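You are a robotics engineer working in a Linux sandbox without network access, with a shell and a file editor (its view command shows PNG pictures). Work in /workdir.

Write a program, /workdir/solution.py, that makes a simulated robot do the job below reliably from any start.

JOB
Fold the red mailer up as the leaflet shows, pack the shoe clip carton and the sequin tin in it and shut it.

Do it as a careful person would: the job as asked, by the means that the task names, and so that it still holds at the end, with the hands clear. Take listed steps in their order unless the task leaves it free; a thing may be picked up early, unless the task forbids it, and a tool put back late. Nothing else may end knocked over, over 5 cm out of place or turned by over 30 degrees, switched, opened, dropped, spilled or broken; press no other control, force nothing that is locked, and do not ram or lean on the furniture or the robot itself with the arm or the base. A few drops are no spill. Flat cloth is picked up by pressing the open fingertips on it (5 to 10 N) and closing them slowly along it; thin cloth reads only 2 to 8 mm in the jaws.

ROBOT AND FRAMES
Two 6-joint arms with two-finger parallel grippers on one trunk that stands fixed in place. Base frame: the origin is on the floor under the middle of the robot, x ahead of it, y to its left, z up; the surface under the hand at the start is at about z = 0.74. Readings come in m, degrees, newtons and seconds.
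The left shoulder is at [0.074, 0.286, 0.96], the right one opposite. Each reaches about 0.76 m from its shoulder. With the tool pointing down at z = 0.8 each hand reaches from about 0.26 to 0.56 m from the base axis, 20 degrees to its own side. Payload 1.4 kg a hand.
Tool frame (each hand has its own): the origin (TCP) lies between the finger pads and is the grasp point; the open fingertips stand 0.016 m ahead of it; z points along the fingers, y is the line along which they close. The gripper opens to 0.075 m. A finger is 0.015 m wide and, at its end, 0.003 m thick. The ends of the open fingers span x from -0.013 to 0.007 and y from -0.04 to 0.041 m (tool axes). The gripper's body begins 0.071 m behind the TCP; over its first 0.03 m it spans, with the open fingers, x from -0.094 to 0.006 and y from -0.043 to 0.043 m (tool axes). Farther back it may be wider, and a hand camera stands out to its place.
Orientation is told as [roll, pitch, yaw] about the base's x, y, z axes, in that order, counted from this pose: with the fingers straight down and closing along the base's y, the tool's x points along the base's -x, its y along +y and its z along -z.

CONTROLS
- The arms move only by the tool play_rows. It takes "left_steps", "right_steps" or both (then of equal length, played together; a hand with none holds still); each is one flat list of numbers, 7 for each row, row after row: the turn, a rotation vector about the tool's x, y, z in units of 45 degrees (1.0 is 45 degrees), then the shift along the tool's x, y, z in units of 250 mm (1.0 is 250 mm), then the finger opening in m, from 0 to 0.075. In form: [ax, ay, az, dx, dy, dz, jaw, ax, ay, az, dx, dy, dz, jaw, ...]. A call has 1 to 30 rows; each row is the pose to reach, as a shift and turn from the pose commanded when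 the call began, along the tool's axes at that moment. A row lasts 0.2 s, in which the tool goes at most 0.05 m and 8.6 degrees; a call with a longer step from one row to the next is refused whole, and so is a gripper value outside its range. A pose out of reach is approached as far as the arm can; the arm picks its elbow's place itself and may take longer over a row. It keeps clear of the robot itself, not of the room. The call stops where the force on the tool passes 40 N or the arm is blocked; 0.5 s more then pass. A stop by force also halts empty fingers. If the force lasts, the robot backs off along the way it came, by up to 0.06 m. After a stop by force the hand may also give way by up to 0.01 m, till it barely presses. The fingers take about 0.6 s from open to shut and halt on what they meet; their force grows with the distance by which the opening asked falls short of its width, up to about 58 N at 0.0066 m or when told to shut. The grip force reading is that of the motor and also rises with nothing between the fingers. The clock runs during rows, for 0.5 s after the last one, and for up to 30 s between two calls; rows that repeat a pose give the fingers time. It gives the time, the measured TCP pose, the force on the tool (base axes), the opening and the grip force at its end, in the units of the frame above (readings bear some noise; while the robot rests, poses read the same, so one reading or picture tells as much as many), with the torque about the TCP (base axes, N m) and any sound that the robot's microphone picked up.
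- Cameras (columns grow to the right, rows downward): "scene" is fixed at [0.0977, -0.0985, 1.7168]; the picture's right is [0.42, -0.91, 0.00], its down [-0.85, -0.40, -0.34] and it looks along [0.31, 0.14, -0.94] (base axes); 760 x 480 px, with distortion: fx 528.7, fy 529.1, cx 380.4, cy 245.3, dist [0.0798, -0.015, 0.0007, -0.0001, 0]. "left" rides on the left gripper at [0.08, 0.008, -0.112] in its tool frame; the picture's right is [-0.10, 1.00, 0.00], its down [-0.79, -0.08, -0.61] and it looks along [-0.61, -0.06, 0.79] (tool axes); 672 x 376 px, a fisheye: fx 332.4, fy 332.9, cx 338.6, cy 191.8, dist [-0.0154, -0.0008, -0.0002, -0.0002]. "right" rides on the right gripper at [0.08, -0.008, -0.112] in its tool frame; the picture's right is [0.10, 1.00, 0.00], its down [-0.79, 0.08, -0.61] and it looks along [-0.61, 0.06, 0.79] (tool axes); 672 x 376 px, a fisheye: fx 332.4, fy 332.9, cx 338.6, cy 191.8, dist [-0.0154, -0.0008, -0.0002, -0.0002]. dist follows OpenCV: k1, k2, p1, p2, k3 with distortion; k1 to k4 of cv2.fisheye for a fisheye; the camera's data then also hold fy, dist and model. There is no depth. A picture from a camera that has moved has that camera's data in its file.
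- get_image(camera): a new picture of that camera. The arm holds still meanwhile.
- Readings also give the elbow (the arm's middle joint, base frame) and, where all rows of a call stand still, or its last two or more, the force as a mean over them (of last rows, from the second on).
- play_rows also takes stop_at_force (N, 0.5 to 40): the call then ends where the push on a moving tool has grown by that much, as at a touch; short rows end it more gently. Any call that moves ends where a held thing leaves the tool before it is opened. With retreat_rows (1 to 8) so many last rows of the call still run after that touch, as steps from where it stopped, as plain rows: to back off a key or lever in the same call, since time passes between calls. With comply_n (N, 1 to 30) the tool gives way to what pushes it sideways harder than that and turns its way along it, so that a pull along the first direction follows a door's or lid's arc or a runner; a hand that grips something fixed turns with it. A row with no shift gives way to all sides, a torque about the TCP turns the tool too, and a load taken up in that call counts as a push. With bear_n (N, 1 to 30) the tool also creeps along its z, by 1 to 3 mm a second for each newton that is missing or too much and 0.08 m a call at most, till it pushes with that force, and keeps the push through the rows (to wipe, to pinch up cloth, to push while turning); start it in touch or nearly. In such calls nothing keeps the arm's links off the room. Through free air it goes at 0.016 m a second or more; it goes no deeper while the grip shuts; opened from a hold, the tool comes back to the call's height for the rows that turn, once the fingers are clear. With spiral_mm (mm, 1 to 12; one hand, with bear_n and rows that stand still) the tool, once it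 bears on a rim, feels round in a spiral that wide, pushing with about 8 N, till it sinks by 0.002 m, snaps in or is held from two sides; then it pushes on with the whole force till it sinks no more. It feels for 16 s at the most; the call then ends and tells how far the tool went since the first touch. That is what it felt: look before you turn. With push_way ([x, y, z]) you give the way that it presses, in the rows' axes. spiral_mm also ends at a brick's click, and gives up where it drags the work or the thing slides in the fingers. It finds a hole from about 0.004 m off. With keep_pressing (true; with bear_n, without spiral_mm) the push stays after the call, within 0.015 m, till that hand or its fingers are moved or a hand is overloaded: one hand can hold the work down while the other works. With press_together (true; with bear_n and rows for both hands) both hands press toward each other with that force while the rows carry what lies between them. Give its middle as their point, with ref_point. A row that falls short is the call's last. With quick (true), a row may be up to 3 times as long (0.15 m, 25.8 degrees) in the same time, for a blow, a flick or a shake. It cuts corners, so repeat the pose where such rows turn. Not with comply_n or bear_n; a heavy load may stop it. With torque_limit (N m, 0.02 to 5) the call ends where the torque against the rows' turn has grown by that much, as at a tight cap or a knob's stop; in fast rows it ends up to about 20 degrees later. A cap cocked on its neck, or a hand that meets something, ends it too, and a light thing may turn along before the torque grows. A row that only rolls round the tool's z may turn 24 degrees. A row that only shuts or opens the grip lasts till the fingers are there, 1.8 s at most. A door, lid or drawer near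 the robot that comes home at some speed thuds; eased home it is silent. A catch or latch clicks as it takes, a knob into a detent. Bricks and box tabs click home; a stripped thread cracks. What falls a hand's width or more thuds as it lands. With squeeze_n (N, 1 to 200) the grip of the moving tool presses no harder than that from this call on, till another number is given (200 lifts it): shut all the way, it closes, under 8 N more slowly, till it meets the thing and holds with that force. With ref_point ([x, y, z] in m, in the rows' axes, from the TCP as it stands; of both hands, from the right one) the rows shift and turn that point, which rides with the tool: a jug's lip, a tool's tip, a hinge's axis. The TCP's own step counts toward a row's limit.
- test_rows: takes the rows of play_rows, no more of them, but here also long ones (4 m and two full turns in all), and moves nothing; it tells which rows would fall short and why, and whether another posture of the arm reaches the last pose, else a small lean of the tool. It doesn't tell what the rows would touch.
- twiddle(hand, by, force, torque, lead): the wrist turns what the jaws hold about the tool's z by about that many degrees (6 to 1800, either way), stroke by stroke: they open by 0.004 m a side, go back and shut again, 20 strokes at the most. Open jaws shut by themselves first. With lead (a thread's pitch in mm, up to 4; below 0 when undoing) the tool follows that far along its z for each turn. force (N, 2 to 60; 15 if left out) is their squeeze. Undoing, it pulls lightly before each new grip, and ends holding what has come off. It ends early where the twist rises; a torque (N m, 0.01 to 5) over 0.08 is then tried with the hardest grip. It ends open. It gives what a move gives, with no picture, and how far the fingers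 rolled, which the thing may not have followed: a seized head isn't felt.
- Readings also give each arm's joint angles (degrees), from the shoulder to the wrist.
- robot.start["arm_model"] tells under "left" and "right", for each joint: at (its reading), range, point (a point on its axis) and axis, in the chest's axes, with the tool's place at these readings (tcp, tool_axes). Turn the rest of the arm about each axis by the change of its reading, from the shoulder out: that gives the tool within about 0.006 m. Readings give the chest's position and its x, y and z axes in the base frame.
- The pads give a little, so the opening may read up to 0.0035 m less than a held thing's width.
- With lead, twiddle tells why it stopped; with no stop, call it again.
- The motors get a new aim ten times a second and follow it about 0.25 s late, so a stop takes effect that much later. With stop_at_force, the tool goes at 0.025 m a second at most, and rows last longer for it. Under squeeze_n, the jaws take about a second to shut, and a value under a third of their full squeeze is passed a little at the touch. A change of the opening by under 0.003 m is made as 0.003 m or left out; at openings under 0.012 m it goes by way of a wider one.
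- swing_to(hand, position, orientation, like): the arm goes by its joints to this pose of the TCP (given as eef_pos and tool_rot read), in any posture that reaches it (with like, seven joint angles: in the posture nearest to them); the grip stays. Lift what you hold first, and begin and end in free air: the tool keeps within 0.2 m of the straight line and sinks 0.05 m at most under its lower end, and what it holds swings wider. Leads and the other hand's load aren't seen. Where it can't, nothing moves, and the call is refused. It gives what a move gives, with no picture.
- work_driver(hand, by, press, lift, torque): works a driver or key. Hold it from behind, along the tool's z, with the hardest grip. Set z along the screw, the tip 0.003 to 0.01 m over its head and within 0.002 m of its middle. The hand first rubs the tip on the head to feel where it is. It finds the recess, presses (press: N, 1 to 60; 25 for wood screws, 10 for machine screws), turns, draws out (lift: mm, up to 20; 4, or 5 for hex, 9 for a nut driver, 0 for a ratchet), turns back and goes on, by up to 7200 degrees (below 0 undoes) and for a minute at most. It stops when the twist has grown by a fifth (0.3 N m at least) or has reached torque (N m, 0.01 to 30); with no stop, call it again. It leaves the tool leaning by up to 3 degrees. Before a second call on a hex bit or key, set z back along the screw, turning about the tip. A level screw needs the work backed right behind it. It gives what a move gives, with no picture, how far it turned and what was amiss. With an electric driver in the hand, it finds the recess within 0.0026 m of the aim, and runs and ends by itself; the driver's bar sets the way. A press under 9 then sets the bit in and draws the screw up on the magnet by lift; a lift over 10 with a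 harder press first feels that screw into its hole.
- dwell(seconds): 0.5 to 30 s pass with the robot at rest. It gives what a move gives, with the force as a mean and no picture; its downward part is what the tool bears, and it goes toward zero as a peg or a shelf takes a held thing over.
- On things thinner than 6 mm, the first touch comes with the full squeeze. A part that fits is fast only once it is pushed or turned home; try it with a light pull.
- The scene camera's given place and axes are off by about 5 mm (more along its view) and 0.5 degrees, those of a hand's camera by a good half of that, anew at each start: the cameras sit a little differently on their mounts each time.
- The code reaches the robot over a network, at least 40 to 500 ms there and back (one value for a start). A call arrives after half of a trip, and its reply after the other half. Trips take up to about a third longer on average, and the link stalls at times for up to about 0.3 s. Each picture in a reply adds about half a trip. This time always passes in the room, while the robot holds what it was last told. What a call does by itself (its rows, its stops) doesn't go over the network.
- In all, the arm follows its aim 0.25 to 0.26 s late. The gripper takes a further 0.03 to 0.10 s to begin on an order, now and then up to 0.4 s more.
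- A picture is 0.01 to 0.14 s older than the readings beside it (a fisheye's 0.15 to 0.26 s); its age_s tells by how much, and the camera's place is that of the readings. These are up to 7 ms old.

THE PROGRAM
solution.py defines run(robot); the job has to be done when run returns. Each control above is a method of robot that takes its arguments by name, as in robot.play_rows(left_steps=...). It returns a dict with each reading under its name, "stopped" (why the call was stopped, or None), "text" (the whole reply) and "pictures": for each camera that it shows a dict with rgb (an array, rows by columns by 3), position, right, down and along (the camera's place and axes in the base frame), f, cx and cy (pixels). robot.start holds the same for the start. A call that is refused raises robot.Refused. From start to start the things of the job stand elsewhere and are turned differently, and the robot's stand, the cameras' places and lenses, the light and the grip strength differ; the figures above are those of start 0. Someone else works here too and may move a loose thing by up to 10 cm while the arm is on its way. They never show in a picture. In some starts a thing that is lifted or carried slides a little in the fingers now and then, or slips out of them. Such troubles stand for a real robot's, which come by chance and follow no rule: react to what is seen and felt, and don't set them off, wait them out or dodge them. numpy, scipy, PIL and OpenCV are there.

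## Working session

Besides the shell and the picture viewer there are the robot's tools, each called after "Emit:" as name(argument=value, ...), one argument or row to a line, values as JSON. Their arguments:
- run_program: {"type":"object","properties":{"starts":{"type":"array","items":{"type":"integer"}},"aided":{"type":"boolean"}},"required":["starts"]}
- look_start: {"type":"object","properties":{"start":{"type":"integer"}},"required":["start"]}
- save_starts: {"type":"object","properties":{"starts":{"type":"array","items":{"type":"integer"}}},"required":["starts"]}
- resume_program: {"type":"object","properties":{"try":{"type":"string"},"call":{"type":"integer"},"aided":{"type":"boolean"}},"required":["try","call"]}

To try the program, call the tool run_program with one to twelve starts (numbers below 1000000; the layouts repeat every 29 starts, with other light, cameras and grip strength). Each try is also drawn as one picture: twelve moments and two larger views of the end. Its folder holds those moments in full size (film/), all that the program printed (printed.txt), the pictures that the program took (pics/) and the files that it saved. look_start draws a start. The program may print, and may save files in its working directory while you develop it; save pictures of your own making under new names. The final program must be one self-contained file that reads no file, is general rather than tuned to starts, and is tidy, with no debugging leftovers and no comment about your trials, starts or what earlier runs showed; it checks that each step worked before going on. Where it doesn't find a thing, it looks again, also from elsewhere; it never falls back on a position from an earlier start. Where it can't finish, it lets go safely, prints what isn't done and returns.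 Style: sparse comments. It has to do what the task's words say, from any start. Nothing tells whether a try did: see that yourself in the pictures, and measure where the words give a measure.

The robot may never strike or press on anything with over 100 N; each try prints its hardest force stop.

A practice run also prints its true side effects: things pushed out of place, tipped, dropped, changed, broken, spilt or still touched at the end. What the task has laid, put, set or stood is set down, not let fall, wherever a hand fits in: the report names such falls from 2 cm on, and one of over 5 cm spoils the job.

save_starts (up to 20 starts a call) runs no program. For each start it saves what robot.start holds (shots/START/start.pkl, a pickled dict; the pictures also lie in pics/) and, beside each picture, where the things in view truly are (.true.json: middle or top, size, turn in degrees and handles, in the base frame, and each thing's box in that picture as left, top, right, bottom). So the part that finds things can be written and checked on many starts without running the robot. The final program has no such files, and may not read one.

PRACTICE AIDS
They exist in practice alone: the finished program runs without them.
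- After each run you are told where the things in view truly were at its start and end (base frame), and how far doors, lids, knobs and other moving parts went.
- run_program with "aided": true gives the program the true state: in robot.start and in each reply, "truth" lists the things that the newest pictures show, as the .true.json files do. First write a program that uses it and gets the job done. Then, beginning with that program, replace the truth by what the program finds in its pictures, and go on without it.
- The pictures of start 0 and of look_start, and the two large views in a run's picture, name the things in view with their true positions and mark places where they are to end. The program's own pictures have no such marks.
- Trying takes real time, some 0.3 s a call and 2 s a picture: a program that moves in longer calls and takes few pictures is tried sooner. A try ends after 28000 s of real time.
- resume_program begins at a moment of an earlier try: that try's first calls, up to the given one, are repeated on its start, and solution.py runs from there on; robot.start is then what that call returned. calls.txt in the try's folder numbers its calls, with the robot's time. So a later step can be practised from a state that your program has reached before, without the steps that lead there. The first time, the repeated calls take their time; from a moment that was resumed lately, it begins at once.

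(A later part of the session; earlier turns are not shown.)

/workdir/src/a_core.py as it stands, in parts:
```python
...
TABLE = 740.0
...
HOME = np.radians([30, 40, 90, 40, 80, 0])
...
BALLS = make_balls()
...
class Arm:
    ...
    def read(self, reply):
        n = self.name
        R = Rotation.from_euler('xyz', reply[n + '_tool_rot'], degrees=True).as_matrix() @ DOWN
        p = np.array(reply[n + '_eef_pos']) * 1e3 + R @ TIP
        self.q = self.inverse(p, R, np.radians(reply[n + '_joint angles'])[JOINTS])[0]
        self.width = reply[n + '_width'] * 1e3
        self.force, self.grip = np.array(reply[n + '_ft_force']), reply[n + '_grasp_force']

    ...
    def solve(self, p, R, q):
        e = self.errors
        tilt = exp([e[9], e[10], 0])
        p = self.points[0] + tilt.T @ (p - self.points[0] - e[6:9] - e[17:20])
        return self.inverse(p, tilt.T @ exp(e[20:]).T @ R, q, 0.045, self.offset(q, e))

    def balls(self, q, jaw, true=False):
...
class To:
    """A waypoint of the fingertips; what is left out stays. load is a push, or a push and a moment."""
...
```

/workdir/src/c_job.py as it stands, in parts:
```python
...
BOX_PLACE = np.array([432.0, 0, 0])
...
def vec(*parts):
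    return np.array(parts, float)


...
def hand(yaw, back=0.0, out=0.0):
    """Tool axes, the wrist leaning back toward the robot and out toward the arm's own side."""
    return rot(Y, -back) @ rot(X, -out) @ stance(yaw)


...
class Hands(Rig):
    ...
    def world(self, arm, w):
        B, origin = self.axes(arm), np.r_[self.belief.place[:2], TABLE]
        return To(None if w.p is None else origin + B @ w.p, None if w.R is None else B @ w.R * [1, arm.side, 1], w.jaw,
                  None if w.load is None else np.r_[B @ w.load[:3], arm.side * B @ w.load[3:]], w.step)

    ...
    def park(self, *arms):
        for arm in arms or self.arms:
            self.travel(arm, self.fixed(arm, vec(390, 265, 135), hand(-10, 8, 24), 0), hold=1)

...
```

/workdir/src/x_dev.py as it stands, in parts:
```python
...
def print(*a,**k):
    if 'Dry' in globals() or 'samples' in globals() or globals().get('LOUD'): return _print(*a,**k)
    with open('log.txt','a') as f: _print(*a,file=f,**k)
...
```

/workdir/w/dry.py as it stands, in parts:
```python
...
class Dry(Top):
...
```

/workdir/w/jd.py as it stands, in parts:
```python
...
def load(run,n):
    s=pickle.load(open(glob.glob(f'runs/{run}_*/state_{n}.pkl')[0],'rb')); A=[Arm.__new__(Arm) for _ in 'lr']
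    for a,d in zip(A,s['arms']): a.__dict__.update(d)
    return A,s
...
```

```bash
cd /workdir && cat src/x_dev.py w/dry.py w/d33.py; nproc
```

```text
import re, pickle, os, sys, time, copy
np.set_printoptions(precision=1, suppress=True, linewidth=220)
def ab(n): return ''.join(w[0] for w in n.split()) if ' ' in n else n[:2].replace('li','lid')
def ang(base=None,**k):
    a=np.zeros(16) if base is None else np.array(base,float)
    for n,v in k.items(): a[[ab(c) for c in CREASES].index(n)]=v
    return a
def ii(p): return '[%s]'%' '.join('%d'%round(x) for x in p)
TRUE={n:'red mailer '+(n+' wall' if n in('front','back') or n.endswith(('outer','inner')) else n.replace('top','wall top').replace('wing','lid wing').replace('tuck','tuck flap')) for n in CREASES}
_print=print
def print(*a,**k):
    if 'Dry' in globals() or 'samples' in globals() or globals().get('LOUD'): return _print(*a,**k)
    with open('log.txt','a') as f: _print(*a,file=f,**k)
class Spy:
    def __init__(s,robot):
        s._r=robot; s.start=robot.start; s.Refused=robot.Refused; s.truth={}; s.fresh=[]; s.n=0; s.clock=0; s.take(robot.start); s.shots=[]; s.last=np.zeros(16); s.lastp=np.zeros(4); s.text=''
    def take(s,r):
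        s.clock=r.get('clock',s.clock); s.text=r['text']
        if 'truth' in r:
            for t in r['truth']: s.truth[t['name']]=t
            s.fresh=[t['name'] for t in r['truth']]
        return r
    def __getattr__(s,k):
        def f(**a):
            s.n+=1; return s.take(getattr(s._r,k)(**a))
        return f
    def place(s):
        m=s.truth['red mailer']; return np.array([m['centre'][0]*1e3,m['centre'][1]*1e3,wrap(m['yaw']+90)])
    def item(s,n):
        for k,t in s.truth.items():
            if k.endswith(n): return np.array([t['centre'][0]*1e3,t['centre'][1]*1e3,t.get('yaw') or 0])
    def now(s): return np.array([s.truth[TRUE[n]]['now'] if TRUE[n] in s.truth else 0 for n in CREASES])
    def news(s):
        if 'red mailer' not in s.truth: return ''
        a=s.now(); k=np.abs(a-s.last)>1.5; s.last=np.where(k,a,s.last); p=np.r_[s.place(),s.truth['red mailer'].get('tilt') or 0]
        t=' '.join('%s%.0f'%(ab(n),x) for n,x,c in zip(CREASES,a,k) if c)
        if np.abs(p-s.lastp).max()>1.5: s.lastp=p; t+=' box'+ii(p)
        return t
class Dev(Job):
    fix=True; quiet=True; keep=True
    def __init__(g,robot):
        if robot.start['clock']>0: g.restore(Spy(robot))
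        else: super().__init__(Spy(robot)); g.off=None
        g.L,g.R=g.arms
    def save(g):
        rest={k:v for k,v in g.__dict__.items() if k in('spots','off')}
        pickle.dump(dict(arms=[a.__dict__ for a in g.arms],x=g.belief.x,P=g.belief.P,truth=g.robot.truth,n=g.robot.n,clock=g.robot.clock,rest=rest,locked=[a.name for a in g.locked]),open('state_%d.pkl'%g.robot.n,'wb'))
    def restore(g,spy):
        import base64; s=pickle.loads(base64.b64decode(STATE)); g.robot=spy; spy.n=s['n']; spy.truth={**s['truth'],**spy.truth}; g.heard=''
        g.left,g.right=g.arms=[Arm.__new__(Arm) for _ in 'lr']; g.spots={}; g.carried=None; g.off=s.get('more',{}).get('off'); g.__dict__.update(s.get('rest',{}))
        for a,d in zip(g.arms,s['arms']): a.__dict__.update(d)
        g.locked={a for a in g.arms if a.name in s.get('locked',())}
        g.belief=Belief(g.arms); g.belief.x[:]=s['x']; g.belief.P=s['P']
        if abs(s['clock']-spy.clock)>2: print('CLOCK',s['clock'],spy.clock)
    def where(g):
        f=sys._getframe(2); o=[]
        while f and f.f_code.co_name!='run':
            if f.f_code.co_name not in('go','wait','move','look','tell','see','sweep','settle','travel','shut','shoot','<listcomp>','<genexpr>','demand'): o.append(f.f_code.co_name)
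            f=f.f_back
        return o[0] if o else 'run'
    def tell(g,tag,arms=(),force=False):
        t=''; news=g.robot.news(); heard=re.sub(r'stops so far: \d+, the hardest at \d+ N','',g.heard[getattr(g,'told',0) if len(g.heard)>=getattr(g,'told',0) else 0:]).strip()[:130]
        for a in arms:
            e=g.axes(a).T@(a.pose()[0]-a.aim[0]); t+=' %s%se%s'%(a.name[0],ii(g.aim(a).p),ii(e))+(' MISS%.0f'%a.miss if getattr(a,'miss',0)>1 else '')+(' w%.1f'%a.width if abs(a.width-a.jaw)>2 else '')
            force|=np.abs(e).max()>9 or getattr(a,'miss',0)>1
        g.save()
        if news or heard or force or not g.quiet: print('#%d %s%s | %s %s'%(g.robot.n,tag,t,news,heard))
        g.told=len(g.heard)
        if hasattr(g,'watch') and np.abs(g.robot.place()-g.watch[0]).max()>g.watch[1]: del g.watch; raise Stop('box moved')
    def move(g,paths,*a,**k):
        ok=super().move(paths,*a,**k); g.tell(g.where(),list(paths)); return ok
    def wait(g,s=.5): super().wait(s); g.tell('wait')
    def shoot(g,arm):
        v=super().shoot(arm); b=g.belief
        g.robot.shots.append(dict(n=g.robot.n,name=arm.name if arm else 'scene',where=g.where(),x=b.x.copy(),P=b.P.copy(),arms=[(a.q,a.lead,a.width) for a in g.arms],loads=[a.load for a in g.arms],truth=copy.deepcopy(g.robot.truth),fresh=g.robot.fresh,now=g.robot.now()))
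        pickle.dump(g.robot.shots,open('shots.pkl','wb')); spot=v.spot
        def told(name,*a):
            r=spot(name,*a); t=g.robot.item(name)
            print('#%d %s spot %s %s %.2f %s err%s'%(g.robot.n,g.where(),arm.name[0] if arm else 's',name,r[0],ii(r[1:]),'' if t is None else ii(np.r_[r[1:3]-t[:2],wrap(2*(r[3]-t[2]))/2*(name!='tin')]))); return r
        v.spot=told; return v
    def compare(g,tag,ok=True):
        b=g.belief
        if 'red mailer' not in g.robot.truth: g.tell(tag+ii(b.place)+ii(b.angles),force=True); return ok
        off=b.place-g.robot.place(); da=b.angles-g.robot.now(); jump=0*off if g.off is None else off-g.off
        bad=np.abs(jump*[1,1,2]).max()>7 or not ok; wrong=(np.abs(da)>np.where([n.endswith(('top','inner')) for n in CREASES],25,10))
        g.tell('%s %s off%s %s'%(tag,'' if ok else 'NOFIT',off,' '.join('%s%+.0f'%(ab(n),d) for n,d in zip(CREASES,da) if abs(d)>4))+(' WRONG' if bad or wrong.any() else ''),force=True)
        if g.fix and g.off is not None:
            if bad: b.reset(b.PLACE,g.robot.place()+g.off,[2,2,1])
            for i in np.nonzero(wrong)[0]: b.reset([b.ANGLES.start+i],g.robot.now()[i],2)
            ok=True
        if not bad: g.off=off
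        g.save(); return ok
    def see(g,arms,doubtful):
        t=time.process_time(); n=len(g.robot.shots); ok=super().see(arms,doubtful)
        for s in g.robot.shots[n:]: s['group']=n; s['doubtful']=[CREASES[g.crease(arms[0],name)] for name in doubtful]
        pickle.dump(g.robot.shots,open('shots.pkl','wb'))
        return g.compare('%s see%.2f t%.0f'%(g.where(),g.belief.share,time.process_time()-t),ok)
    def calibrate(g,*a):
        super().calibrate(*a); g.off=None; g.compare('calibrated '+str([a.errors[:6] for a in g.arms]).replace('array',''))
    def demand(g,c,t):
        if not c: print('#%d DEMAND %s:'%(g.robot.n,g.where()),t,g.robot.text[-150:] if 'short' in t else '')
        if not c and getattr(g,'strict',False): raise Stop(t)
        super().demand(c,t)
    def play_stages(g,a=0,b=9):
        try:
            for name,f in g.stages()[a:b]:
                print('== #%d t%.0f %s'%(g.robot.n,g.robot.clock,name)); f()
        except (Failed,Stop) as e: print('FAILED',e); _print('FAILED',name,e)
        _print(g.robot.n,ii(g.robot.now()))
        print('== #%d t%.0f end'%(g.robot.n,g.robot.clock),ii(g.robot.place()) if g.robot.truth else '',ii(g.robot.now()))
class Stop(Exception): pass
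exec(open('w/des.py').read().replace('def aimed','def aimed_'))
for f in('src/c_job.py','src/d_fold.py','src/e_pack.py','src/x_dev.py'): exec(open(f).read())
Top=Dev.__mro__[1]
class Dry(Top):
    def __init__(g,place,lim=8,err=(5,22),**A):
        g.arms=g.L,g.R=g.left,g.right=L,R; g.belief=Belief(g.arms); g.belief.place[:]=place; g.belief.angles[:]=ang(**A); g.lim=lim; g.c={}; g.heard=''; g.spots={}; g.locked=set(); g.carried=None
        for a in g.arms:
            a.errors=np.zeros(23); a.errors[[3,6]]=err; w=To(vec(390,270*a.side,860),stance(-10*a.side,30,90*a.side)); a.aim=w.p,w.R; a.q=a.inverse(w.p,w.R,Q0)[0]; a.lead=np.zeros(6); a.jaw=a.width=75; a.load=np.zeros(6); g.c[a]=caps(a,a.q,75)
    def look(g,*a,**k): pass
    def see(g,*a,**k): return True
    def learn(g,*a): pass
    def anchor(g,*a): pass
    def shut(g,a,s): a.jaw=a.width=0; return 2.5
    def route(g,a,goal,jaw):
        t=time.time(); r=super().route(a,goal,jaw); f=sys._getframe(2)
        if f.f_code.co_name=='hold': f=f.f_back
        m=g.room(a,r[0],r[1]); print('  route %s:%d %s n%d t%.1f room %.0f..%.0f..%.0f'%(f.f_code.co_name,f.f_lineno,a.name[0],len(m),time.time()-t,m[0],m.min(),m[-1])) if time.time()-t>.8 or m.min()<5 else 0; return r
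    def wait(g,*a): pass
    def settle(g,*a,**k): pass
    def demand(g,c,t):
        if not c and 'finger' not in t: print('DEMAND',t)
    def sweep(g,shapes,stops,*a,**k):
        for t in stops[1:]:
            for arm,shape in shapes.items(): g.expect(arm,shape(t)[2])
            g.check({arm:[(*g.full(arm,shape(t)[0]),)] for arm,shape in shapes.items()},'  sweep%d'%t,True)
    def full(g,a,w): w=g.world(a,w); return w.p,w.R,w.jaw,w.load
    def move(g,paths,step=30,hold=0,**k):
        f=sys._getframe(1)
        while f.f_code.co_name in('go','hold'): f=f.f_back
        if f.f_code.co_name=='travel':
            for a,p in paths.items():
                a.aim=p[-1].p,p[-1].R; a.q=a.solve(*a.aim,HOME)[0]; a.jaw=a.width=p[-1].jaw; g.c[a]=caps(a,a.q,a.jaw)
            return True
        g.check(g.sample(paths,15),'%s:%d'%(f.f_code.co_name,f.f_lineno)); return True
    def check(g,rows,tag,contact=False):
        W={a:{} for a in rows}; n=len(next(iter(rows.values())))
        def worst(a,k,v,lim,extra=''):
            if v<lim and v<W[a].get(k,(1e9,))[0]: W[a][k]=(v,'%s%.0f%s'%(k,v,extra)+('@%s'%ii(g.aim(a).p) if n>1 else ''))
        for i in range(n):
            for a in rows:
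                p,Rt,a.jaw,a.load=rows[a][i]; a.aim=p,Rt; a.width=a.jaw; q,m=a.solve(p,Rt,a.q)
                if m>1 and contact: q,m=a.solve(p,Rt,Q0)
                a.q=q; q2=q+a.torques(q,a.load)/STIFFNESS
                mar=np.degrees(np.minimum(np.minimum(q,q2)-a.limits[:,0],a.limits[:,1]-np.maximum(q,q2)))
                worst(a,'MISS',-m,-1); worst(a,'J',mar.min(),14,'(%d)'%(mar.argmin()+1)); worst(a,'body',body(a,q),12); worst(a,'defl',-np.degrees(np.abs(q2-q)).max(),-15)
                wr=a.forward(q)[3]; worst(a,'ext',np.linalg.norm(wr[2]-wr[1])+np.linalg.norm(wr[3]-wr[2])-np.linalg.norm(wr[3]-wr[1]),50)
                g.c[a]=caps(a,q,a.jaw)
            for a in rows:
                p,Rt=a.aim; c=cloud(p,Rt,a.jaw,a.side); gp=gap(g.c[a],g.c[g.other(a)]); worst(a,'gap',gp[0],25,gp[1])
                near_=(p-c)@Rt[:,2]<=22
                for k,v in touch(c[~near_],g.belief.place,g.belief.angles).items(): worst(a,ab(k) if k not in('base','table','lid') else k,v,g.lim)
                P=a.balls(a.q,a.jaw,True)[BALLS[:,0]>0]
                for k,(Rp,t) in unfold(g.belief.place,g.belief.angles).items():
                    pn=PANELS[k]; l=(P-t)@Rp; worst(a,'W-'+k[:7],(np.hypot((l@pn.normals.T-(pn.outline*pn.normals).sum(1)).max(1).clip(0),l[:,2])-BALLS[BALLS[:,0]>0,5]).min(),10)
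                if not contact:
                    for k,v in touch(c[near_],g.belief.place,g.belief.angles).items():
                        if k not in('base','table'): worst(a,'tip-'+ab(k),v,3)
        for a in rows:
            if W[a]: print(tag,a.name[0],' '.join(v[1] for v in W[a].values()))
def why(g,a,w,n=4):
    w=g.world(a,w); q,m=a.solve(w.p,w.R,HOME); c=cloud(w.p,w.R,w.jaw,a.side)
    print('miss%.0f q%s room%.0f body%.0f'%(m,ii(np.degrees(q)),g.room(a,[q],[w.jaw])[0],body(a,q)),{ab(k) if k not in('base','table') else k:v for k,v in near(c,g.belief.place,g.belief.angles,25).items()},'gap%.0f%s'%gap(caps(a,q,w.jaw),g.c[g.other(a)]))
exec(open('w/dry.py').read())
class V:
    def __init__(s,g): s.g=g
    def spot(s,name,c,*a): return (1,*s.g.items[name])
Dry.shoot=lambda g,arm: V(g)
Dry.shut=lambda g,a,s: (setattr(a,'jaw',0),setattr(a,'width',50 if s==14 else 2.5),a.width)[-1]
Dry.inspect=lambda g,a,d=(): g.park()
for d in (0,0,0),:
    print('==',d); g=Dry(BLANK_PLACE+d); g.items=dict(tin=vec(410,385,0),carton=vec(410,-385,40)); g.spots=dict(g.items); g.park(); g.raise_walls(); print('-- ears'); g.belief.angles[1]=70; g.turn_ears_in(); print('-- sides'); 
    cs=g.click_side; g.click_side=lambda a:(cs(a),g.locked.add(a)); g.fold_sides(); print('-- pack'); g.inside=lambda s:True; g.pack_items(); print('-- flaps'); g.bend_flaps(); print('-- lid'); g.shut_lid()
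2
```

```bash
cd /workdir && time python w/d33.py 2>&1 | cut -c1-220
```

```text
== (0, 0, 0)
prise:277 l tip-fr0
prise:279 l tip-fr0@[-79 40 4]
prise:279 l tip-fr0
prise:279 l tip-fr0@[-79 40 13]
prise:282 l tip-fr0@[-75 40 19]
front_wall:90 r body5@[-94 49 43]
  sweep25 r fr4
  sweep38 r fr4
  sweep55 r fr5
  sweep72 r fr4
  sweep90 r fr5
front_wall:94 r tip-fr1@[4 54 41]
prise:276 l tip-lid0@[170 102 5]
prise:277 l tip-lid0 tip-lw0
prise:279 l tip-lid0@[170 100 7] tip-lw0@[170 100 7]
prise:279 l tip-lid1 tip-lw0
prise:279 l tip-lid2@[170 100 15] tip-lw0@[170 100 15] ext40@[170 97 20]
prise:282 l ext35@[162 90 50] tip-lid0@[170 97 20] tip-lw0@[170 97 20]
lift_back:126 l table5@[153 135 38] lw0@[169 79 38] tip-lw0@[169 79 38]
  sweep15 l lw0
  sweep35 l lw0
  sweep55 l lid1 lw0
  sweep75 l lid0 tu3 lw0
  sweep90 l lid5 tu7 lw3
lift_back:130 l lw0@[87 51 101] tip-lid0@[94 49 99] tip-lw0@[94 49 99] lid1@[101 47 96]
carry:169 r fr0@[-56 38 47] tip-fr0@[-56 38 47]
carry:170 r fr0 tip-fr0
release:173 r fr0@[-56 38 46] tip-fr0@[-56 38 46]
bend_back:149 l lbe7 lw0 tip-lbe1
bend_back:151 l lbe7@[63 110 28] lw0@[63 110 28]
release:173 l lbe3@[54 111 29] lw0@[54 111 29] tip-lbe0@[54 111 29]
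-- ears
carry:169 r fr0@[-56 43 46] rfe7@[-56 43 46] tip-fr0@[-56 43 46]
carry:170 r fr0 tip-fr0
  route ear:196 l n18 t0.1 room 109..3..3
ear:202 l lbe0@[32 62 32] tip-lbe0@[27 70 34]
ear:202 l lfe0@[-23 64 26] tip-lfe0@[-18 73 26]
release:173 r fr1@[-56 38 46] tip-fr0@[-56 38 46]
carry:169 l fr0 tip-fr0
carry:170 l fr0 tip-fr0
  route ear:196 r n18 t0.1 room 87..5..5
  sweep30 r rbe8
ear:202 r rbe0@[30 62 31] tip-rbe0@[25 71 32]
ear:202 r rfe0@[-23 64 26] tip-rfe0@[-18 73 26]
release:173 l fr0@[-53 38 46] tip-fr0@[-53 38 46]
-- sides
prise:276 l tip-lo0@[-28 180 3]
prise:277 l tip-lo0 tip-lt0 tip-li0
prise:279 l tip-lo0@[-28 178 6] tip-lt0@[-28 178 6] tip-li3@[-28 178 6]
prise:279 l tip-lo1 tip-lt0
prise:279 l tip-lo1@[-28 177 16] tip-lt0@[-28 177 16] lfe0@[-28 174 23] fr8@[-28 174 23] lbe3@[-28 174 23]
prise:282 l fr1@[-33 165 35] lfe0@[-28 174 23] lbe0@[-28 174 23] tip-lo0@[-28 174 23] tip-lt1@[-28 174 23]
raise_side:249 r rfe7@[-10 32 3]
raise_side:254 l table5@[-18 211 27]
raise_side:258 l li3@[-18 142 99] tip-li0@[-18 142 99]
raise_side:259 r rfe7@[-10 32 3]
steady:232 r rfe0@[20 85 16] rbe4@[20 85 16] tip-rbe0@[24 85 23]
  sweep145 l lw5
  sweep165 l lw3
  sweep185 l lw5
  sweep220 l lfe6 lo4 lt4
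  sweep260 l lfe1 lo1 lt3 li4 lw4
pinch_side:282 l lfe4@[-12 80 12] lo5@[-12 80 12] lw0@[-12 80 12] lbe5@[-12 80 12] lt7@[-12 80 12] tip-lfe1@[-12 80 12] tip-lbe2@[-12 80 12]
pinch_side:284 l lbe8@[-12 80 12] lw0@[-12 80 12]
click_side:292 l tip-lo0 tip-lt0 tip-li0
click_side:294 l tip-lo0 tip-lt0 tip-li0
click_side:294 l tip-lo0 tip-lt0 tip-li0
click_side:294 l tip-lo0 tip-lt0 tip-li0
click_side:294 l tip-lo0 tip-lt0 tip-li0
click_side:294 l tip-lo0 tip-lt0 tip-li0
click_side:298 l tip-lo0@[-4 82 62] tip-lt0@[-4 82 62] tip-li0@[-4 82 62] gap20rackC/l4@[-4 82 92]
release:173 r rfe0@[20 85 16] rbe5@[20 85 16] tip-rbe0@[20 85 16]
prise:276 r tip-ro0@[-28 180 3]
prise:277 r tip-ro0 tip-rt0 tip-ri0
prise:279 r tip-ro0@[-28 178 6] tip-rt0@[-28 178 6] tip-ri3@[-28 178 6]
prise:279 r tip-ro1 tip-rt0
prise:279 r W-tuck8@[-28 177 16] tip-ro1@[-28 177 16] tip-rt0@[-28 177 16] rfe0@[-28 174 23] fr8@[-28 174 23] rbe6@[-28 174 23]
prise:282 r fr1@[-33 165 35] rfe0@[-28 174 23] rbe3@[-28 174 23] tip-ro0@[-28 174 23] tip-rt1@[-28 174 23]
  route raise_side:249 l n35 t1.8 room 101..6..6
raise_side:249 l lid3@[-10 32 3] lw0@[-10 32 10] W-tuck9@[-10 32 3] lo4@[-10 32 3] lt2@[-10 32 3] li3@[-10 32 3] lfe7@[-10 32 3]
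  route raise_side:251 r n17 t0.0 room 84..-26..-26
raise_side:254 r table5@[-18 211 27]
  sweep80 r rw3
raise_side:258 r ri3@[-18 142 99] tip-ri0@[-18 142 99]
raise_side:259 l lid3@[-10 32 3] lfe7@[-10 32 3] lo4@[-10 32 3] lt2@[-10 32 3] li3@[-10 32 3] lw0@[-10 32 3] W-tuck9@[-10 32 3]
steady:230 l lw0@[22 85 20]
steady:232 l lfe0@[21 85 19] lbe4@[21 85 19] lo0@[21 85 19] lt0@[21 85 19] li0@[21 85 19] lw4@[21 85 19] tip-lbe0@[21 85 19] tip-lo0@[21 85 19] tip-li0@[21 85 19]
  sweep220 r rfe6 ro4 rt4
  sweep260 r rfe1 ro1 rt3 ri4
pinch_side:282 r rfe4@[-12 80 12] ro5@[-12 80 12] rt7@[-12 80 12] tip-rfe1@[-12 80 12]
click_side:292 r tip-ro0 tip-rt0 tip-ri0
click_side:294 r tip-ro0 tip-rt0 tip-ri0
click_side:294 r tip-ro0 tip-rt0 tip-ri0
click_side:294 r tip-ro0 tip-rt0 tip-ri0
click_side:294 r tip-ro0 tip-rt0 tip-ri0
click_side:294 r tip-ro0 tip-rt0 tip-ri0
click_side:298 r tip-ro0@[-4 82 62] tip-rt0@[-4 82 62] tip-ri0@[-4 82 62] gap20rackC/l4@[-4 82 92]
release:173 l lfe0@[20 85 16] lbe5@[20 85 16] lo0@[20 85 16] lt0@[20 85 16] li0@[20 85 16] tip-lbe0@[20 85 16] tip-lo0@[20 85 16] tip-li0@[20 85 16]
  route park:186 l n33 t2.6 room 10..10..98
-- pack
DEMAND the carton has slipped
put_in:109 r W-tuck6@[10 0 16]
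put_in:112 r W-tuck6@[10 0 16]
DEMAND the tin has slipped
-- flaps
grip_front:161 r rt7@[-53 38 46] ri7@[-53 38 46]
carry:169 r fr0 rt7 ri7 tip-fr0
carry:170 r fr0 rt6 ri6 tip-fr0
hold_front:140 r fr0 rt6 ri6 tip-fr0
wing:163 l lw0@[47 43 113] tip-lw0@[27 55 114]
release:173 r fr0@[-53 38 46] rt6@[-53 38 46] ri6@[-53 38 46] tip-fr0@[-53 38 46]
grip_front:161 l lt7@[-53 38 46] li7@[-53 38 46]
carry:169 l fr0 lt7 li7 tip-fr0
carry:170 l fr0 lt6 li6 tip-fr0
hold_front:140 l fr0 lt6 li6 tip-fr0
wing:163 r rw0@[54 43 113] tip-rw0@[35 55 117]
release:173 l fr0@[-53 38 46] lt6@[-53 38 46] li6@[-53 38 46] tip-fr0@[-53 38 46]
grip_front:161 r rt7@[-53 38 46] ri7@[-53 38 46]
carry:169 r fr0@[-53 38 47] rt7@[-65 38 46] ri7@[-65 38 46] tip-fr0@[-53 38 47]
carry:170 r fr0 rt6 ri6 tip-fr0
hold_front:140 r fr0 rt6 ri6 tip-fr0
  route tuck:183 l n37 t0.2 room 99..-1..-1
tuck:184 l ext4@[92 9 178] tu6@[82 26 199] tip-tu0@[82 26 199]
  sweep20 l ext44 tu0
  sweep45 l tu0
  sweep70 l tu0
  sweep97 l tu0
  sweep124 l tu0
  sweep185 l tu0
  sweep200 l tu0
tuck:192 l tu3@[25 9 171]
carry:169 r fr0@[-46 31 46] tip-fr0@[-42 27 46] rt7@[-53 38 47] ri7@[-53 38 47]
carry:170 r fr0 rt6 ri6 tip-fr0
release:173 r fr0@[-53 38 46] rt6@[-53 38 46] ri6@[-53 38 46] tip-fr0@[-53 38 46] J12(6)@[-54 74 73]
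-- lid
close:224 l tip-lid0@[49 0 109]
close:229 r tip-lid0@[-32 12 80] tip-tu1@[-32 12 80]
close:231 r lid0@[-34 12 63] tu0@[-34 12 63] tip-lid0@[-33 12 72] tip-tu0@[-33 12 72]
close:234 r tip-lid0@[-34 12 63]
real	0m16.420s
user	0m16.368s
sys	0m0.110s
```

```bash
cd /workdir && cat src/a_core.py
```

```text
from functools import partial

import cv2
import numpy as np
from scipy.ndimage import map_coordinates
from scipy.spatial.distance import cdist
from scipy.spatial.transform import Rotation

# Millimetres, newtons and degrees throughout; only joint vectors are in radians.
X, Y, Z = np.eye(3)
TABLE = 740.0
DOWN = np.diag([-1.0, 1.0, -1.0])
TIP = np.array([0.0, 0.0, 16.0])
OPEN = 75.0
JOINTS = [0, 1, 3, 4, 5, 6]
STIFFNESS = np.array([80e3, 80e3, 80e3, 10e3, 10e3, 10e3])
LAG = np.array([0, 0, 0, 0.4, 0.4, 0.4])
SLACK = np.radians([[0.38, 1.2, 0.72, 0.77, 0.85, 0.65], [0.38, 1.7, 0.9, 0.82, 1.15, 0.67]])
PLAY = np.radians([0.16, 0.12, 0, 0, 0.1, 0.04])
FLEX = np.radians([0, 0.07, 0, 0.33, 0.2, 0]) / 1e3
MOUNT = {'left': ([80.1, 7.8, -127.6], [-28.45, -31.37, 91.77]),
         'right': ([79.9, -7.8, -127.6], [-30.57, -27.72, 81.09])}
HOME = np.radians([30, 40, 90, 40, 80, 0])


def make_balls():
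    """An arm as rows of: link (hand, wrist, wrist, forearm), centre, side of the jaws it rides on, radius."""
    rods = [(0, (-3, -33, -86), (-3, 33, -86), 0, 10), (0, (-84, -33, -86), (-84, 33, -86), 0, 10),
            (0, (-44, 0, -115), (-44, 0, -170), 0, 29), (0, (82, 2, -137), (82, 10, -137), 0, 16),
            (0, (0, 0, -132), (70, 6, -132), 0, 9), (1, (1, 5, 35), (42, 6, 31), 0, 34),
            (2, (79, -2, -85), (78, 0, -55), 0, 26), (2, (5, -11, -5), (-20, 22, 20), 0, 38),
            (2, (0, 0, 0), (63, 10, -15), 0, 18), (3, (17, -30, 45), (230, 10, 15), 0, 30)]
    for s in (-1, 1):
        rods += [(0, (2, s, -3), (0, 14 * s, -70), s, 4), (0, (-2, s, -4), (-70, 12 * s, -62), s, 4),
                 (0, (-10, 4 * s, -22), (-35, 14 * s, -66), s, 5), (0, (-4, 34 * s, -86), (-84, 34 * s, -86), 0, 10)]
    return np.array([(link, *p, s, r) for link, a, b, s, r in rods
                     for p in np.linspace(a, b, int(np.linalg.norm(np.subtract(a, b)) / max(r, 10)) + 2)])


BALLS = make_balls()


class Failed(Exception):
    pass


def spin(axis, angle):
    x, y, z = axis
    c, s = np.cos(angle), np.sin(angle)
    k = 1 - c
    return np.array([[c + x * x * k, x * y * k - z * s, x * z * k + y * s],
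                     [x * y * k + z * s, c + y * y * k, y * z * k - x * s],
                     [x * z * k - y * s, y * z * k + x * s, c + z * z * k]])


def rot(axis, degrees):
    return spin(axis, np.radians(degrees))


def exp(degrees):
    angle = np.linalg.norm(degrees)
    return rot(np.asarray(degrees) / angle, angle) if angle > 1e-10 else np.eye(3)


def log(R):
    w = np.array([R[2, 1] - R[1, 2], R[0, 2] - R[2, 0], R[1, 0] - R[0, 1]]) / 2
    s, c = np.linalg.norm(w), (np.trace(R) - 1) / 2
    if c < -0.9:
        return Rotation.from_matrix(R).as_rotvec(degrees=True)
    return np.degrees(w * np.arctan2(s, c) / s if s > 1e-12 else w)


def wrap(degrees):
    return (degrees + 180) % 360 - 180


def stance(yaw=0.0, lean=0.0, toward=0.0):
    """Tool axes: fingers down, turned by yaw, the wrist leaning toward a bearing."""
    a = np.radians(toward)
    return rot([-np.sin(a), np.cos(a), 0], lean) @ rot(Z, yaw) @ DOWN


def aimed(way, across):
    """Tool axes: fingers along way, closing as nearly as may be along across."""
    y = across - (across @ way) * way
    y /= np.linalg.norm(y)
    return np.c_[np.cross(y, way), y, way]


class Arm:
    """Kinematics of the fingertips.

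    errors: joint offsets (6), shift (3) and tilt (2) of the stand, camera mount (6), local rest (6).
    """

    def __init__(self, start, name):
        model = start['arm_model'][name]
        chest = np.array(start['chest position'])
        self.name, self.side = name, 1 if name == 'left' else -1
        self.zero = np.radians(model['at'])[JOINTS]
        self.limits = np.radians(model['range'])[JOINTS]
        self.points = (np.array(model['point'])[JOINTS] + chest) * 1e3
        axes = np.array(model['axis'])[JOINTS]
        self.axes = axes / np.linalg.norm(axes, axis=1)[:, None]
        self.tool = Rotation.from_matrix(np.array(model['tool_axes']).T).as_matrix()
        self.tip = (np.array(model['tcp']) + chest) * 1e3 + self.tool @ TIP
        self.errors = np.zeros(23)
        self.slack = self.usual = SLACK
        self.lead = np.zeros(6)
        self.load = np.zeros(6)
        self.read(start)
        self.sent = self.q.copy()
        self.adrift = True
        self.aim = self.pose()
        self.jaw = min(self.width, OPEN)

    def read(self, reply):
        n = self.name
        R = Rotation.from_euler('xyz', reply[n + '_tool_rot'], degrees=True).as_matrix() @ DOWN
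        p = np.array(reply[n + '_eef_pos']) * 1e3 + R @ TIP
        self.q = self.inverse(p, R, np.radians(reply[n + '_joint angles'])[JOINTS])[0]
        self.width = reply[n + '_width'] * 1e3
        self.force, self.grip = np.array(reply[n + '_ft_force']), reply[n + '_grasp_force']

    def forward(self, q):
        R, t = np.eye(3), np.zeros(3)
        axes, points = np.empty((6, 3)), np.empty((6, 3))
        for i in range(6):
            axes[i], points[i] = R @ self.axes[i], R @ self.points[i] + t
            R = R @ spin(self.axes[i], q[i] - self.zero[i])
            t = points[i] - R @ self.points[i]
        return R @ self.tip + t, R @ self.tool, axes, points

    def torques(self, q, load):
        p, _, axes, points = self.forward(q)
        return np.cross(axes, p - points) @ load[:3] + axes @ load[3:]

    def burden(self, q):
        """How the joints' friction grows with the weight that they bear."""
        p, R, axes, points = self.forward(q)
        centre = p - 130 * R[:, 2]
        return np.array([1, 0.15 + abs(np.cross(axes[1], points[2] + points[3] + centre - 3 * points[1])[2]) / 1100,
                         1, 1, 0.75 + abs(np.cross(axes[4], centre - points[4])[2]) / 130, 1])

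    def band(self, q):
        """How far each joint's command has to run ahead of it."""
        return self.lead * np.where(self.lead > 0, *self.slack) * self.burden(q)

    def lacking(self):
        """The push that would take the fingertips the rest of the way to their aim."""
        J = np.array([self.torques(self.q, np.r_[e, 0, 0, 0]) for e in np.eye(3)])
        return np.linalg.solve(J / STIFFNESS @ J.T, self.aim[0] - self.pose()[0])

    def inverse(self, p, R, q, margin=-0.05, offset=0.0):
        low, high = self.limits[:, 0] + margin, self.limits[:, 1] - margin
        for _ in range(40):
            at, turn, axes, points = self.forward(q + offset)
            miss = np.r_[p - at, 100 * np.radians(log(R @ turn.T))]
            if miss @ miss < 1e-4:
                break
            J = np.vstack([np.cross(axes, at - points).T, 100 * axes.T])
            pull = J.T @ miss
            J[:, ((q <= low) & (pull < 0)) | ((q >= high) & (pull > 0))] = 0
            step = np.linalg.solve(J.T @ J + 10 * np.eye(6), J.T @ miss)
            if np.abs(step).max() < 1e-5:
                break
            q = np.clip(q + step * min(1, 0.4 / np.abs(step).max()), low, high)
        return q, np.linalg.norm(miss)

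    def offset(self, q, errors):
        p, R, axes, points = self.forward(q)
        weight = 14 * np.cross(axes, p - 130 * R[:, 2] - points)[:, 2]
        return np.radians(errors[:6]) - FLEX * (weight + np.cross(axes, p - points) @ self.load[:3] + axes @ self.load[3:])

    def pose(self, q=None, errors=None):
        """Where the fingertips truly are."""
        q = self.q - PLAY * self.lead if q is None else q
        e = self.errors if errors is None else errors
        p, R = self.forward(q + self.offset(q, e))[:2]
        tilt = exp([e[9], e[10], 0])
        return self.points[0] + tilt @ (p - self.points[0]) + e[6:9] + e[17:20], exp(e[20:]) @ tilt @ R

    def solve(self, p, R, q):
        e = self.errors
        tilt = exp([e[9], e[10], 0])
        p = self.points[0] + tilt.T @ (p - self.points[0] - e[6:9] - e[17:20])
        return self.inverse(p, tilt.T @ exp(e[20:]).T @ R, q, 0.045, self.offset(q, e))

    def balls(self, q, jaw, true=False):
        p, R, axes, points = self.forward(q + self.offset(q, self.errors) * true)
        s, d = self.side, (points[3] - points[2]) / np.linalg.norm(points[3] - points[2])
        frames = np.array([R * [1, s, 1]] + [np.c_[x, y, z] for x, y, z in (
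            (s * axes[4], np.cross(axes[4], R[:, 2]), -R[:, 2]),
            (s * axes[4], s * axes[3], s * np.cross(axes[4], axes[3])), (d, s * axes[3], np.cross(d, axes[3])))])
        link = BALLS[:, 0].astype(int)
        local = BALLS[:, 1:4] + BALLS[:, 4:5] * jaw / 2 * Y
        origins = np.array([p, *points[[5, 3, 2]]]) + (self.pose(q)[0] - p) * true
        return np.einsum('nij,nj->ni', frames[link], local) + origins[link]

    def camera(self, p, R, errors):
        place, turn = MOUNT[self.name]
        return p + R @ (place + errors[11:14]), R @ exp(errors[14:17]) @ exp(turn)


class To:
    """A waypoint of the fingertips; what is left out stays. load is a push, or a push and a moment."""

    def __init__(self, p=None, R=None, jaw=None, load=None, step=None):
        self.p, self.R, self.jaw, self.step = p, R, jaw, step
        self.load = None if load is None else np.r_[load, np.zeros(6)][:6]


class Rig:
    def __init__(self, robot):
        self.robot = robot
        self.left, self.right = self.arms = [Arm(robot.start, n) for n in ('left', 'right')]
        self.heard = ''

    def note(self, reply):
        for arm in self.arms:
            arm.read(reply)
        self.heard += ' '.join(line for line in reply['text'].split('\n')
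                               if not line.startswith(('clock', 'left_', 'right_', 'chest', 'left joints', 'right joints')))
        return reply

    def wait(self, seconds=0.5):
        self.note(self.robot.dwell(seconds=seconds))

    def anchor(self, arm):
        """Make the commanded pose known again, in free air."""
        q = arm.q
        p, R = arm.forward(q)[:2]
        try:
            self.note(self.robot.swing_to(
                hand=arm.name, position=((p - R @ TIP) / 1e3).tolist(),
                orientation=Rotation.from_matrix(R @ DOWN).as_euler('xyz', degrees=True).tolist()))
        except self.robot.Refused:
            return
        arm.sent, arm.adrift = q, False
        arm.lead, arm.load, arm.aim = np.zeros(6), np.zeros(6), arm.pose()

    def sample(self, paths, step):
        last = {arm: (*arm.aim, arm.jaw, arm.load) for arm in paths}
        rows = {arm: [] for arm in paths}
        for i in range(max(map(len, paths.values()))):
            goal, count = {}, 1
            for arm, path in paths.items():
                w = path[i] if i < len(path) else To()
                goal[arm] = [old if new is None else new
                             for old, new in zip(last[arm], (w.p, w.R, w.jaw, w.load))]
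                pace = w.step or step
                far = np.linalg.norm(goal[arm][0] - last[arm][0]) / pace
                turn = np.linalg.norm(log(last[arm][1].T @ goal[arm][1])) / min(7, pace / 2)
                count = max(count, int(np.ceil(max(far, turn) - 0.05)))
            for arm in paths:
                (p, R, _, load), (p1, R1, jaw, load1) = last[arm], goal[arm]
                w = log(R.T @ R1)
                rows[arm] += [(p + (p1 - p) * f, R @ exp(w * f), jaw, load + (load1 - load) * f)
                              for f in np.arange(1, count + 1) / count]
            last = goal
        return rows

    def move(self, paths, step=30.0, hold=0, **options):
        """Play the waypoints, leading each joint by its friction's dead band."""
        rows = self.sample(paths, step)
        at = {arm: arm.solve(*arm.aim, arm.q)[0] if arm.load.any() else arm.q for arm in paths}
        begin = dict(at)
        jaw = {arm: arm.jaw for arm in paths}
        push = {arm: arm.torques(arm.q, arm.load) / STIFFNESS for arm in paths}
        wanted, plan = {}, {arm: [] for arm in paths}
        for arm in paths:
            q, wanted[arm], arm.miss = arm.q, [], 0
            for p, R, _, arm.load in rows[arm]:
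                q, miss = arm.solve(p, R, q)
                arm.miss = max(arm.miss, miss)
                wanted[arm].append(q)
        for k in range(len(rows[arm])):
            reverse = False
            for arm in paths:
                change = wanted[arm][k] - at[arm]
                lead = np.where(np.abs(change) > 0.002, np.sign(change), arm.lead)
                reverse |= bool(np.any((lead != arm.lead)[:3] & (np.abs(change)[:3] > 0.005)))
                arm.lead = lead
            if reverse and step < 15:
                for arm in paths:
                    plan[arm].append((at[arm] + arm.band(at[arm]) + push[arm], jaw[arm]))
            for arm in paths:
                q = wanted[arm][k]
                ahead = LAG * (wanted[arm][min(k + 1, len(rows[arm]) - 1)] - q)
                at[arm] = np.where(np.abs(q - at[arm]) > 0.002, q, at[arm])
                jaw[arm], push[arm] = rows[arm][k][2], arm.torques(q, rows[arm][k][3]) / STIFFNESS
                plan[arm].append((at[arm] + arm.band(at[arm]) + arm.lead * PLAY + push[arm] + ahead, jaw[arm]))
        for arm in paths:
            plan[arm] += plan[arm][-1:] * hold
            p, R, arm.jaw, arm.load = rows[arm][-1]
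            arm.aim, arm.travel = (p, R), wanted[arm][-1] - begin[arm]
        return self.play(plan, options)

    def play(self, plan, options):
        poses = {arm: [(arm.sent, arm.jaw)] for arm in plan}
        for k in range(len(next(iter(plan.values())))):
            parts = 1
            for arm in plan:
                (p, R), (p1, R1) = (arm.forward(q)[:2] for q in (poses[arm][-1][0], plan[arm][k][0]))
                parts = max(parts, np.linalg.norm(p1 - p - (R1 - R) @ TIP) / 46, np.linalg.norm(log(R.T @ R1)) / 8)
            parts = int(np.ceil(parts))
            for arm in plan:
                q, (q1, jaw) = poses[arm][-1][0], plan[arm][k]
                q1 = np.clip(q1, arm.limits[:, 0] + 0.005, arm.limits[:, 1] - 0.005)
                poses[arm] += [(q + (q1 - q) * (i + 1) / parts, jaw) for i in range(parts)]
        for first in range(1, len(poses[arm]), 30):
            steps = {}
            for arm in plan:
                p0, R0 = arm.forward(arm.sent)[:2]
                steps[arm.name + '_steps'] = flat = []
                for arm.sent, jaw in poses[arm][first:first + 30]:
                    p, R = arm.forward(arm.sent)[:2]
                    flat += np.r_[log(R0.T @ R) / 45, R0.T @ (p - p0 - (R - R0) @ TIP) / 250, jaw / 1e3].tolist()
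            reply = self.note(self.robot.play_rows(**steps, **options))
            short = [arm for arm in self.arms if reply['stopped'] or arm.name + ' hand out of reach' in reply['text']]
            for arm in short:
                arm.sent, arm.aim, arm.adrift = arm.q.copy(), arm.pose(), True
                arm.lead, arm.load = np.zeros(6), np.zeros(6)
            if short:
                return False
        return True

    def learn(self, arm):
        """After a move through free air: adapt the dead bands to what was left over."""
        sure = (arm.travel * arm.lead > 0.002) & (arm.lead == [[1], [-1]])
        seen = np.clip((arm.sent - arm.q) * arm.lead / arm.burden(arm.q), 0.002, 0.045)
        arm.slack = arm.slack + 0.7 * (seen - arm.slack) * sure
        arm.usual = arm.usual + 0.08 * (seen - arm.usual) * sure

    def settle(self, *arms, within=1.2):
        for _ in range(3):
            arms = [arm for arm in arms if np.linalg.norm(arm.pose()[0] - arm.aim[0]) > within]
            for arm in arms:
                self.learn(arm)
            if arms:
                self.move({arm: [To()] for arm in arms}, 4)
```

```bash
cd /workdir && ls shots | head -40 | tr '\n' ' ' && python - <<'E'
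import json,glob,numpy as np
for s in sorted(glob.glob('shots/*'),key=lambda s:int(s.split('/')[1])):
    T={}
    for f in glob.glob(s+'/**/*.true.json',recursive=True):
        d=json.load(open(f)); d=d if isinstance(d,list) else d.get('things',d)
        for t in d: T[t['name']]=t
    o=[ (k,np.round(np.array(t.get('centre',t.get('top',[0,0,0])))*1e3).astype(int).tolist(),np.round(np.array(t.get('size',[0]))*1e3).astype(int).tolist(),t.get('yaw')) for k,t in T.items() if 'mailer' not in k and 'tin' not in k and 'carton' not in k and 'leaflet' not in k and 'napkin' not in k]
    print(s,o)
E
```

```text
0 1 10 11 12 13 14 15 16 17 18 19 2 20 21 22 23 24 25 26 27 28 3 4 5 6 7 8 9 shots/0 []
shots/1 []
shots/2 []
shots/3 [('laundry tub', [670, -542, 785], [320, 260, 90], 0.0), ('blue t-shirt', [680, -545, 776], [0], None)]
shots/4 []
shots/5 []
shots/6 []
shots/7 []
shots/8 []
shots/9 []
shots/10 []
shots/11 []
shots/12 []
shots/13 []
shots/14 []
shots/15 []
shots/16 []
shots/17 []
shots/18 []
shots/19 []
shots/20 []
shots/21 []
shots/22 []
shots/23 []
shots/24 []
shots/25 []
shots/26 []
shots/27 []
shots/28 []
```

```bash
cd /workdir && ls runs/077_start26 && python - <<'E'
import glob,pickle,numpy as np
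seen={}
for f in glob.glob('runs/*/shots.pkl'):
    try: S=pickle.load(open(f,'rb'))
    except Exception: continue
    if not S: continue
    t=S[-1]['truth']
    for k in t:
        if 'tub' in k: seen[f.split('start')[1].split('/')[0]]=(np.round(np.array(t[k]['centre'])*1e3),t[k].get('size'),t[k].get('yaw'))
for k,v in seen.items(): print(k,v)
E
cat > w/d35.py <<'E'
exec(open('w/dry.py').read())
g=Dry(BOX_PLACE,fr=85,ba=70,lfe=80,rfe=80,lbe=80,rbe=80,lo=90,lt=80,li=99,ri=17,lw=16); g.spots=dict(tin=vec(410,385,0),carton=vec(410,-385,40)); g.park()
a=g.R; R_=hand(0,0,69); w=g.world(a,To(vec(-18,222,25)-25*R_[:,1],R_,50)); q=a.solve(w.p,w.R,HOME)[0]
P=a.balls(q,50,True); x,y,z=P.T; k=np.max([z-TABLE-100,400+y,490-x],0)-BALLS[:,5]; i=k.argmin(); print(k[i],P[i],BALLS[i])
for s in g.spots.values(): k=np.maximum(np.hypot(x-s[0],y-s[1])-45,z-TABLE-20)-BALLS[:,5]; i=k.argmin(); print(k[i],P[i],BALLS[i])
for l in range(4): m=BALLS[:,0]==l; print(l,(P[m]-BALLS[m,5:]).min(0),(P[m]+BALLS[m,5:]).max(0))
E
python w/d35.py
```

```text
calls.txt
film
film.png
printed.txt
solution.py
state_107.pkl
4 (array([ 770., -642.,  785.]), [0.32, 0.26, 0.09], 0.0)
9 (array([ 670., -592.,  785.]), [0.32, 0.26, 0.09], 0.0)
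12 (array([ 720., -742.,  785.]), [0.32, 0.26, 0.09], 0.0)
26 (array([ 720., -692.,  785.]), [0.32, 0.26, 0.09], 0.0)
1 (array([ 620., -592.,  785.]), [0.32, 0.26, 0.09], 0.0)
-26.097894164021113 [ 534.  -400.1  832.6] [  2.  78.   0. -55.   0.  26.]
542.7415950093799 [ 412.5 -206.7  813.2] [ 0.  2. -1. -3. -1.  4.]
24.695292357102346 [ 418.7 -305.8  787.2] [  0.  -4.  34. -86.   0.  10.]
0 [ 316.5 -400.8  760.7] [ 508.7 -202.7  878.4]
1 [ 422.7 -423.1  793.1] [ 525.2 -350.8  883.3]
2 [ 443.2 -448.9  779.9] [ 560.  -342.8  983.8]
3 [ 340.4 -429.8  915. ] [ 516.7 -303.1 1147.9]
```

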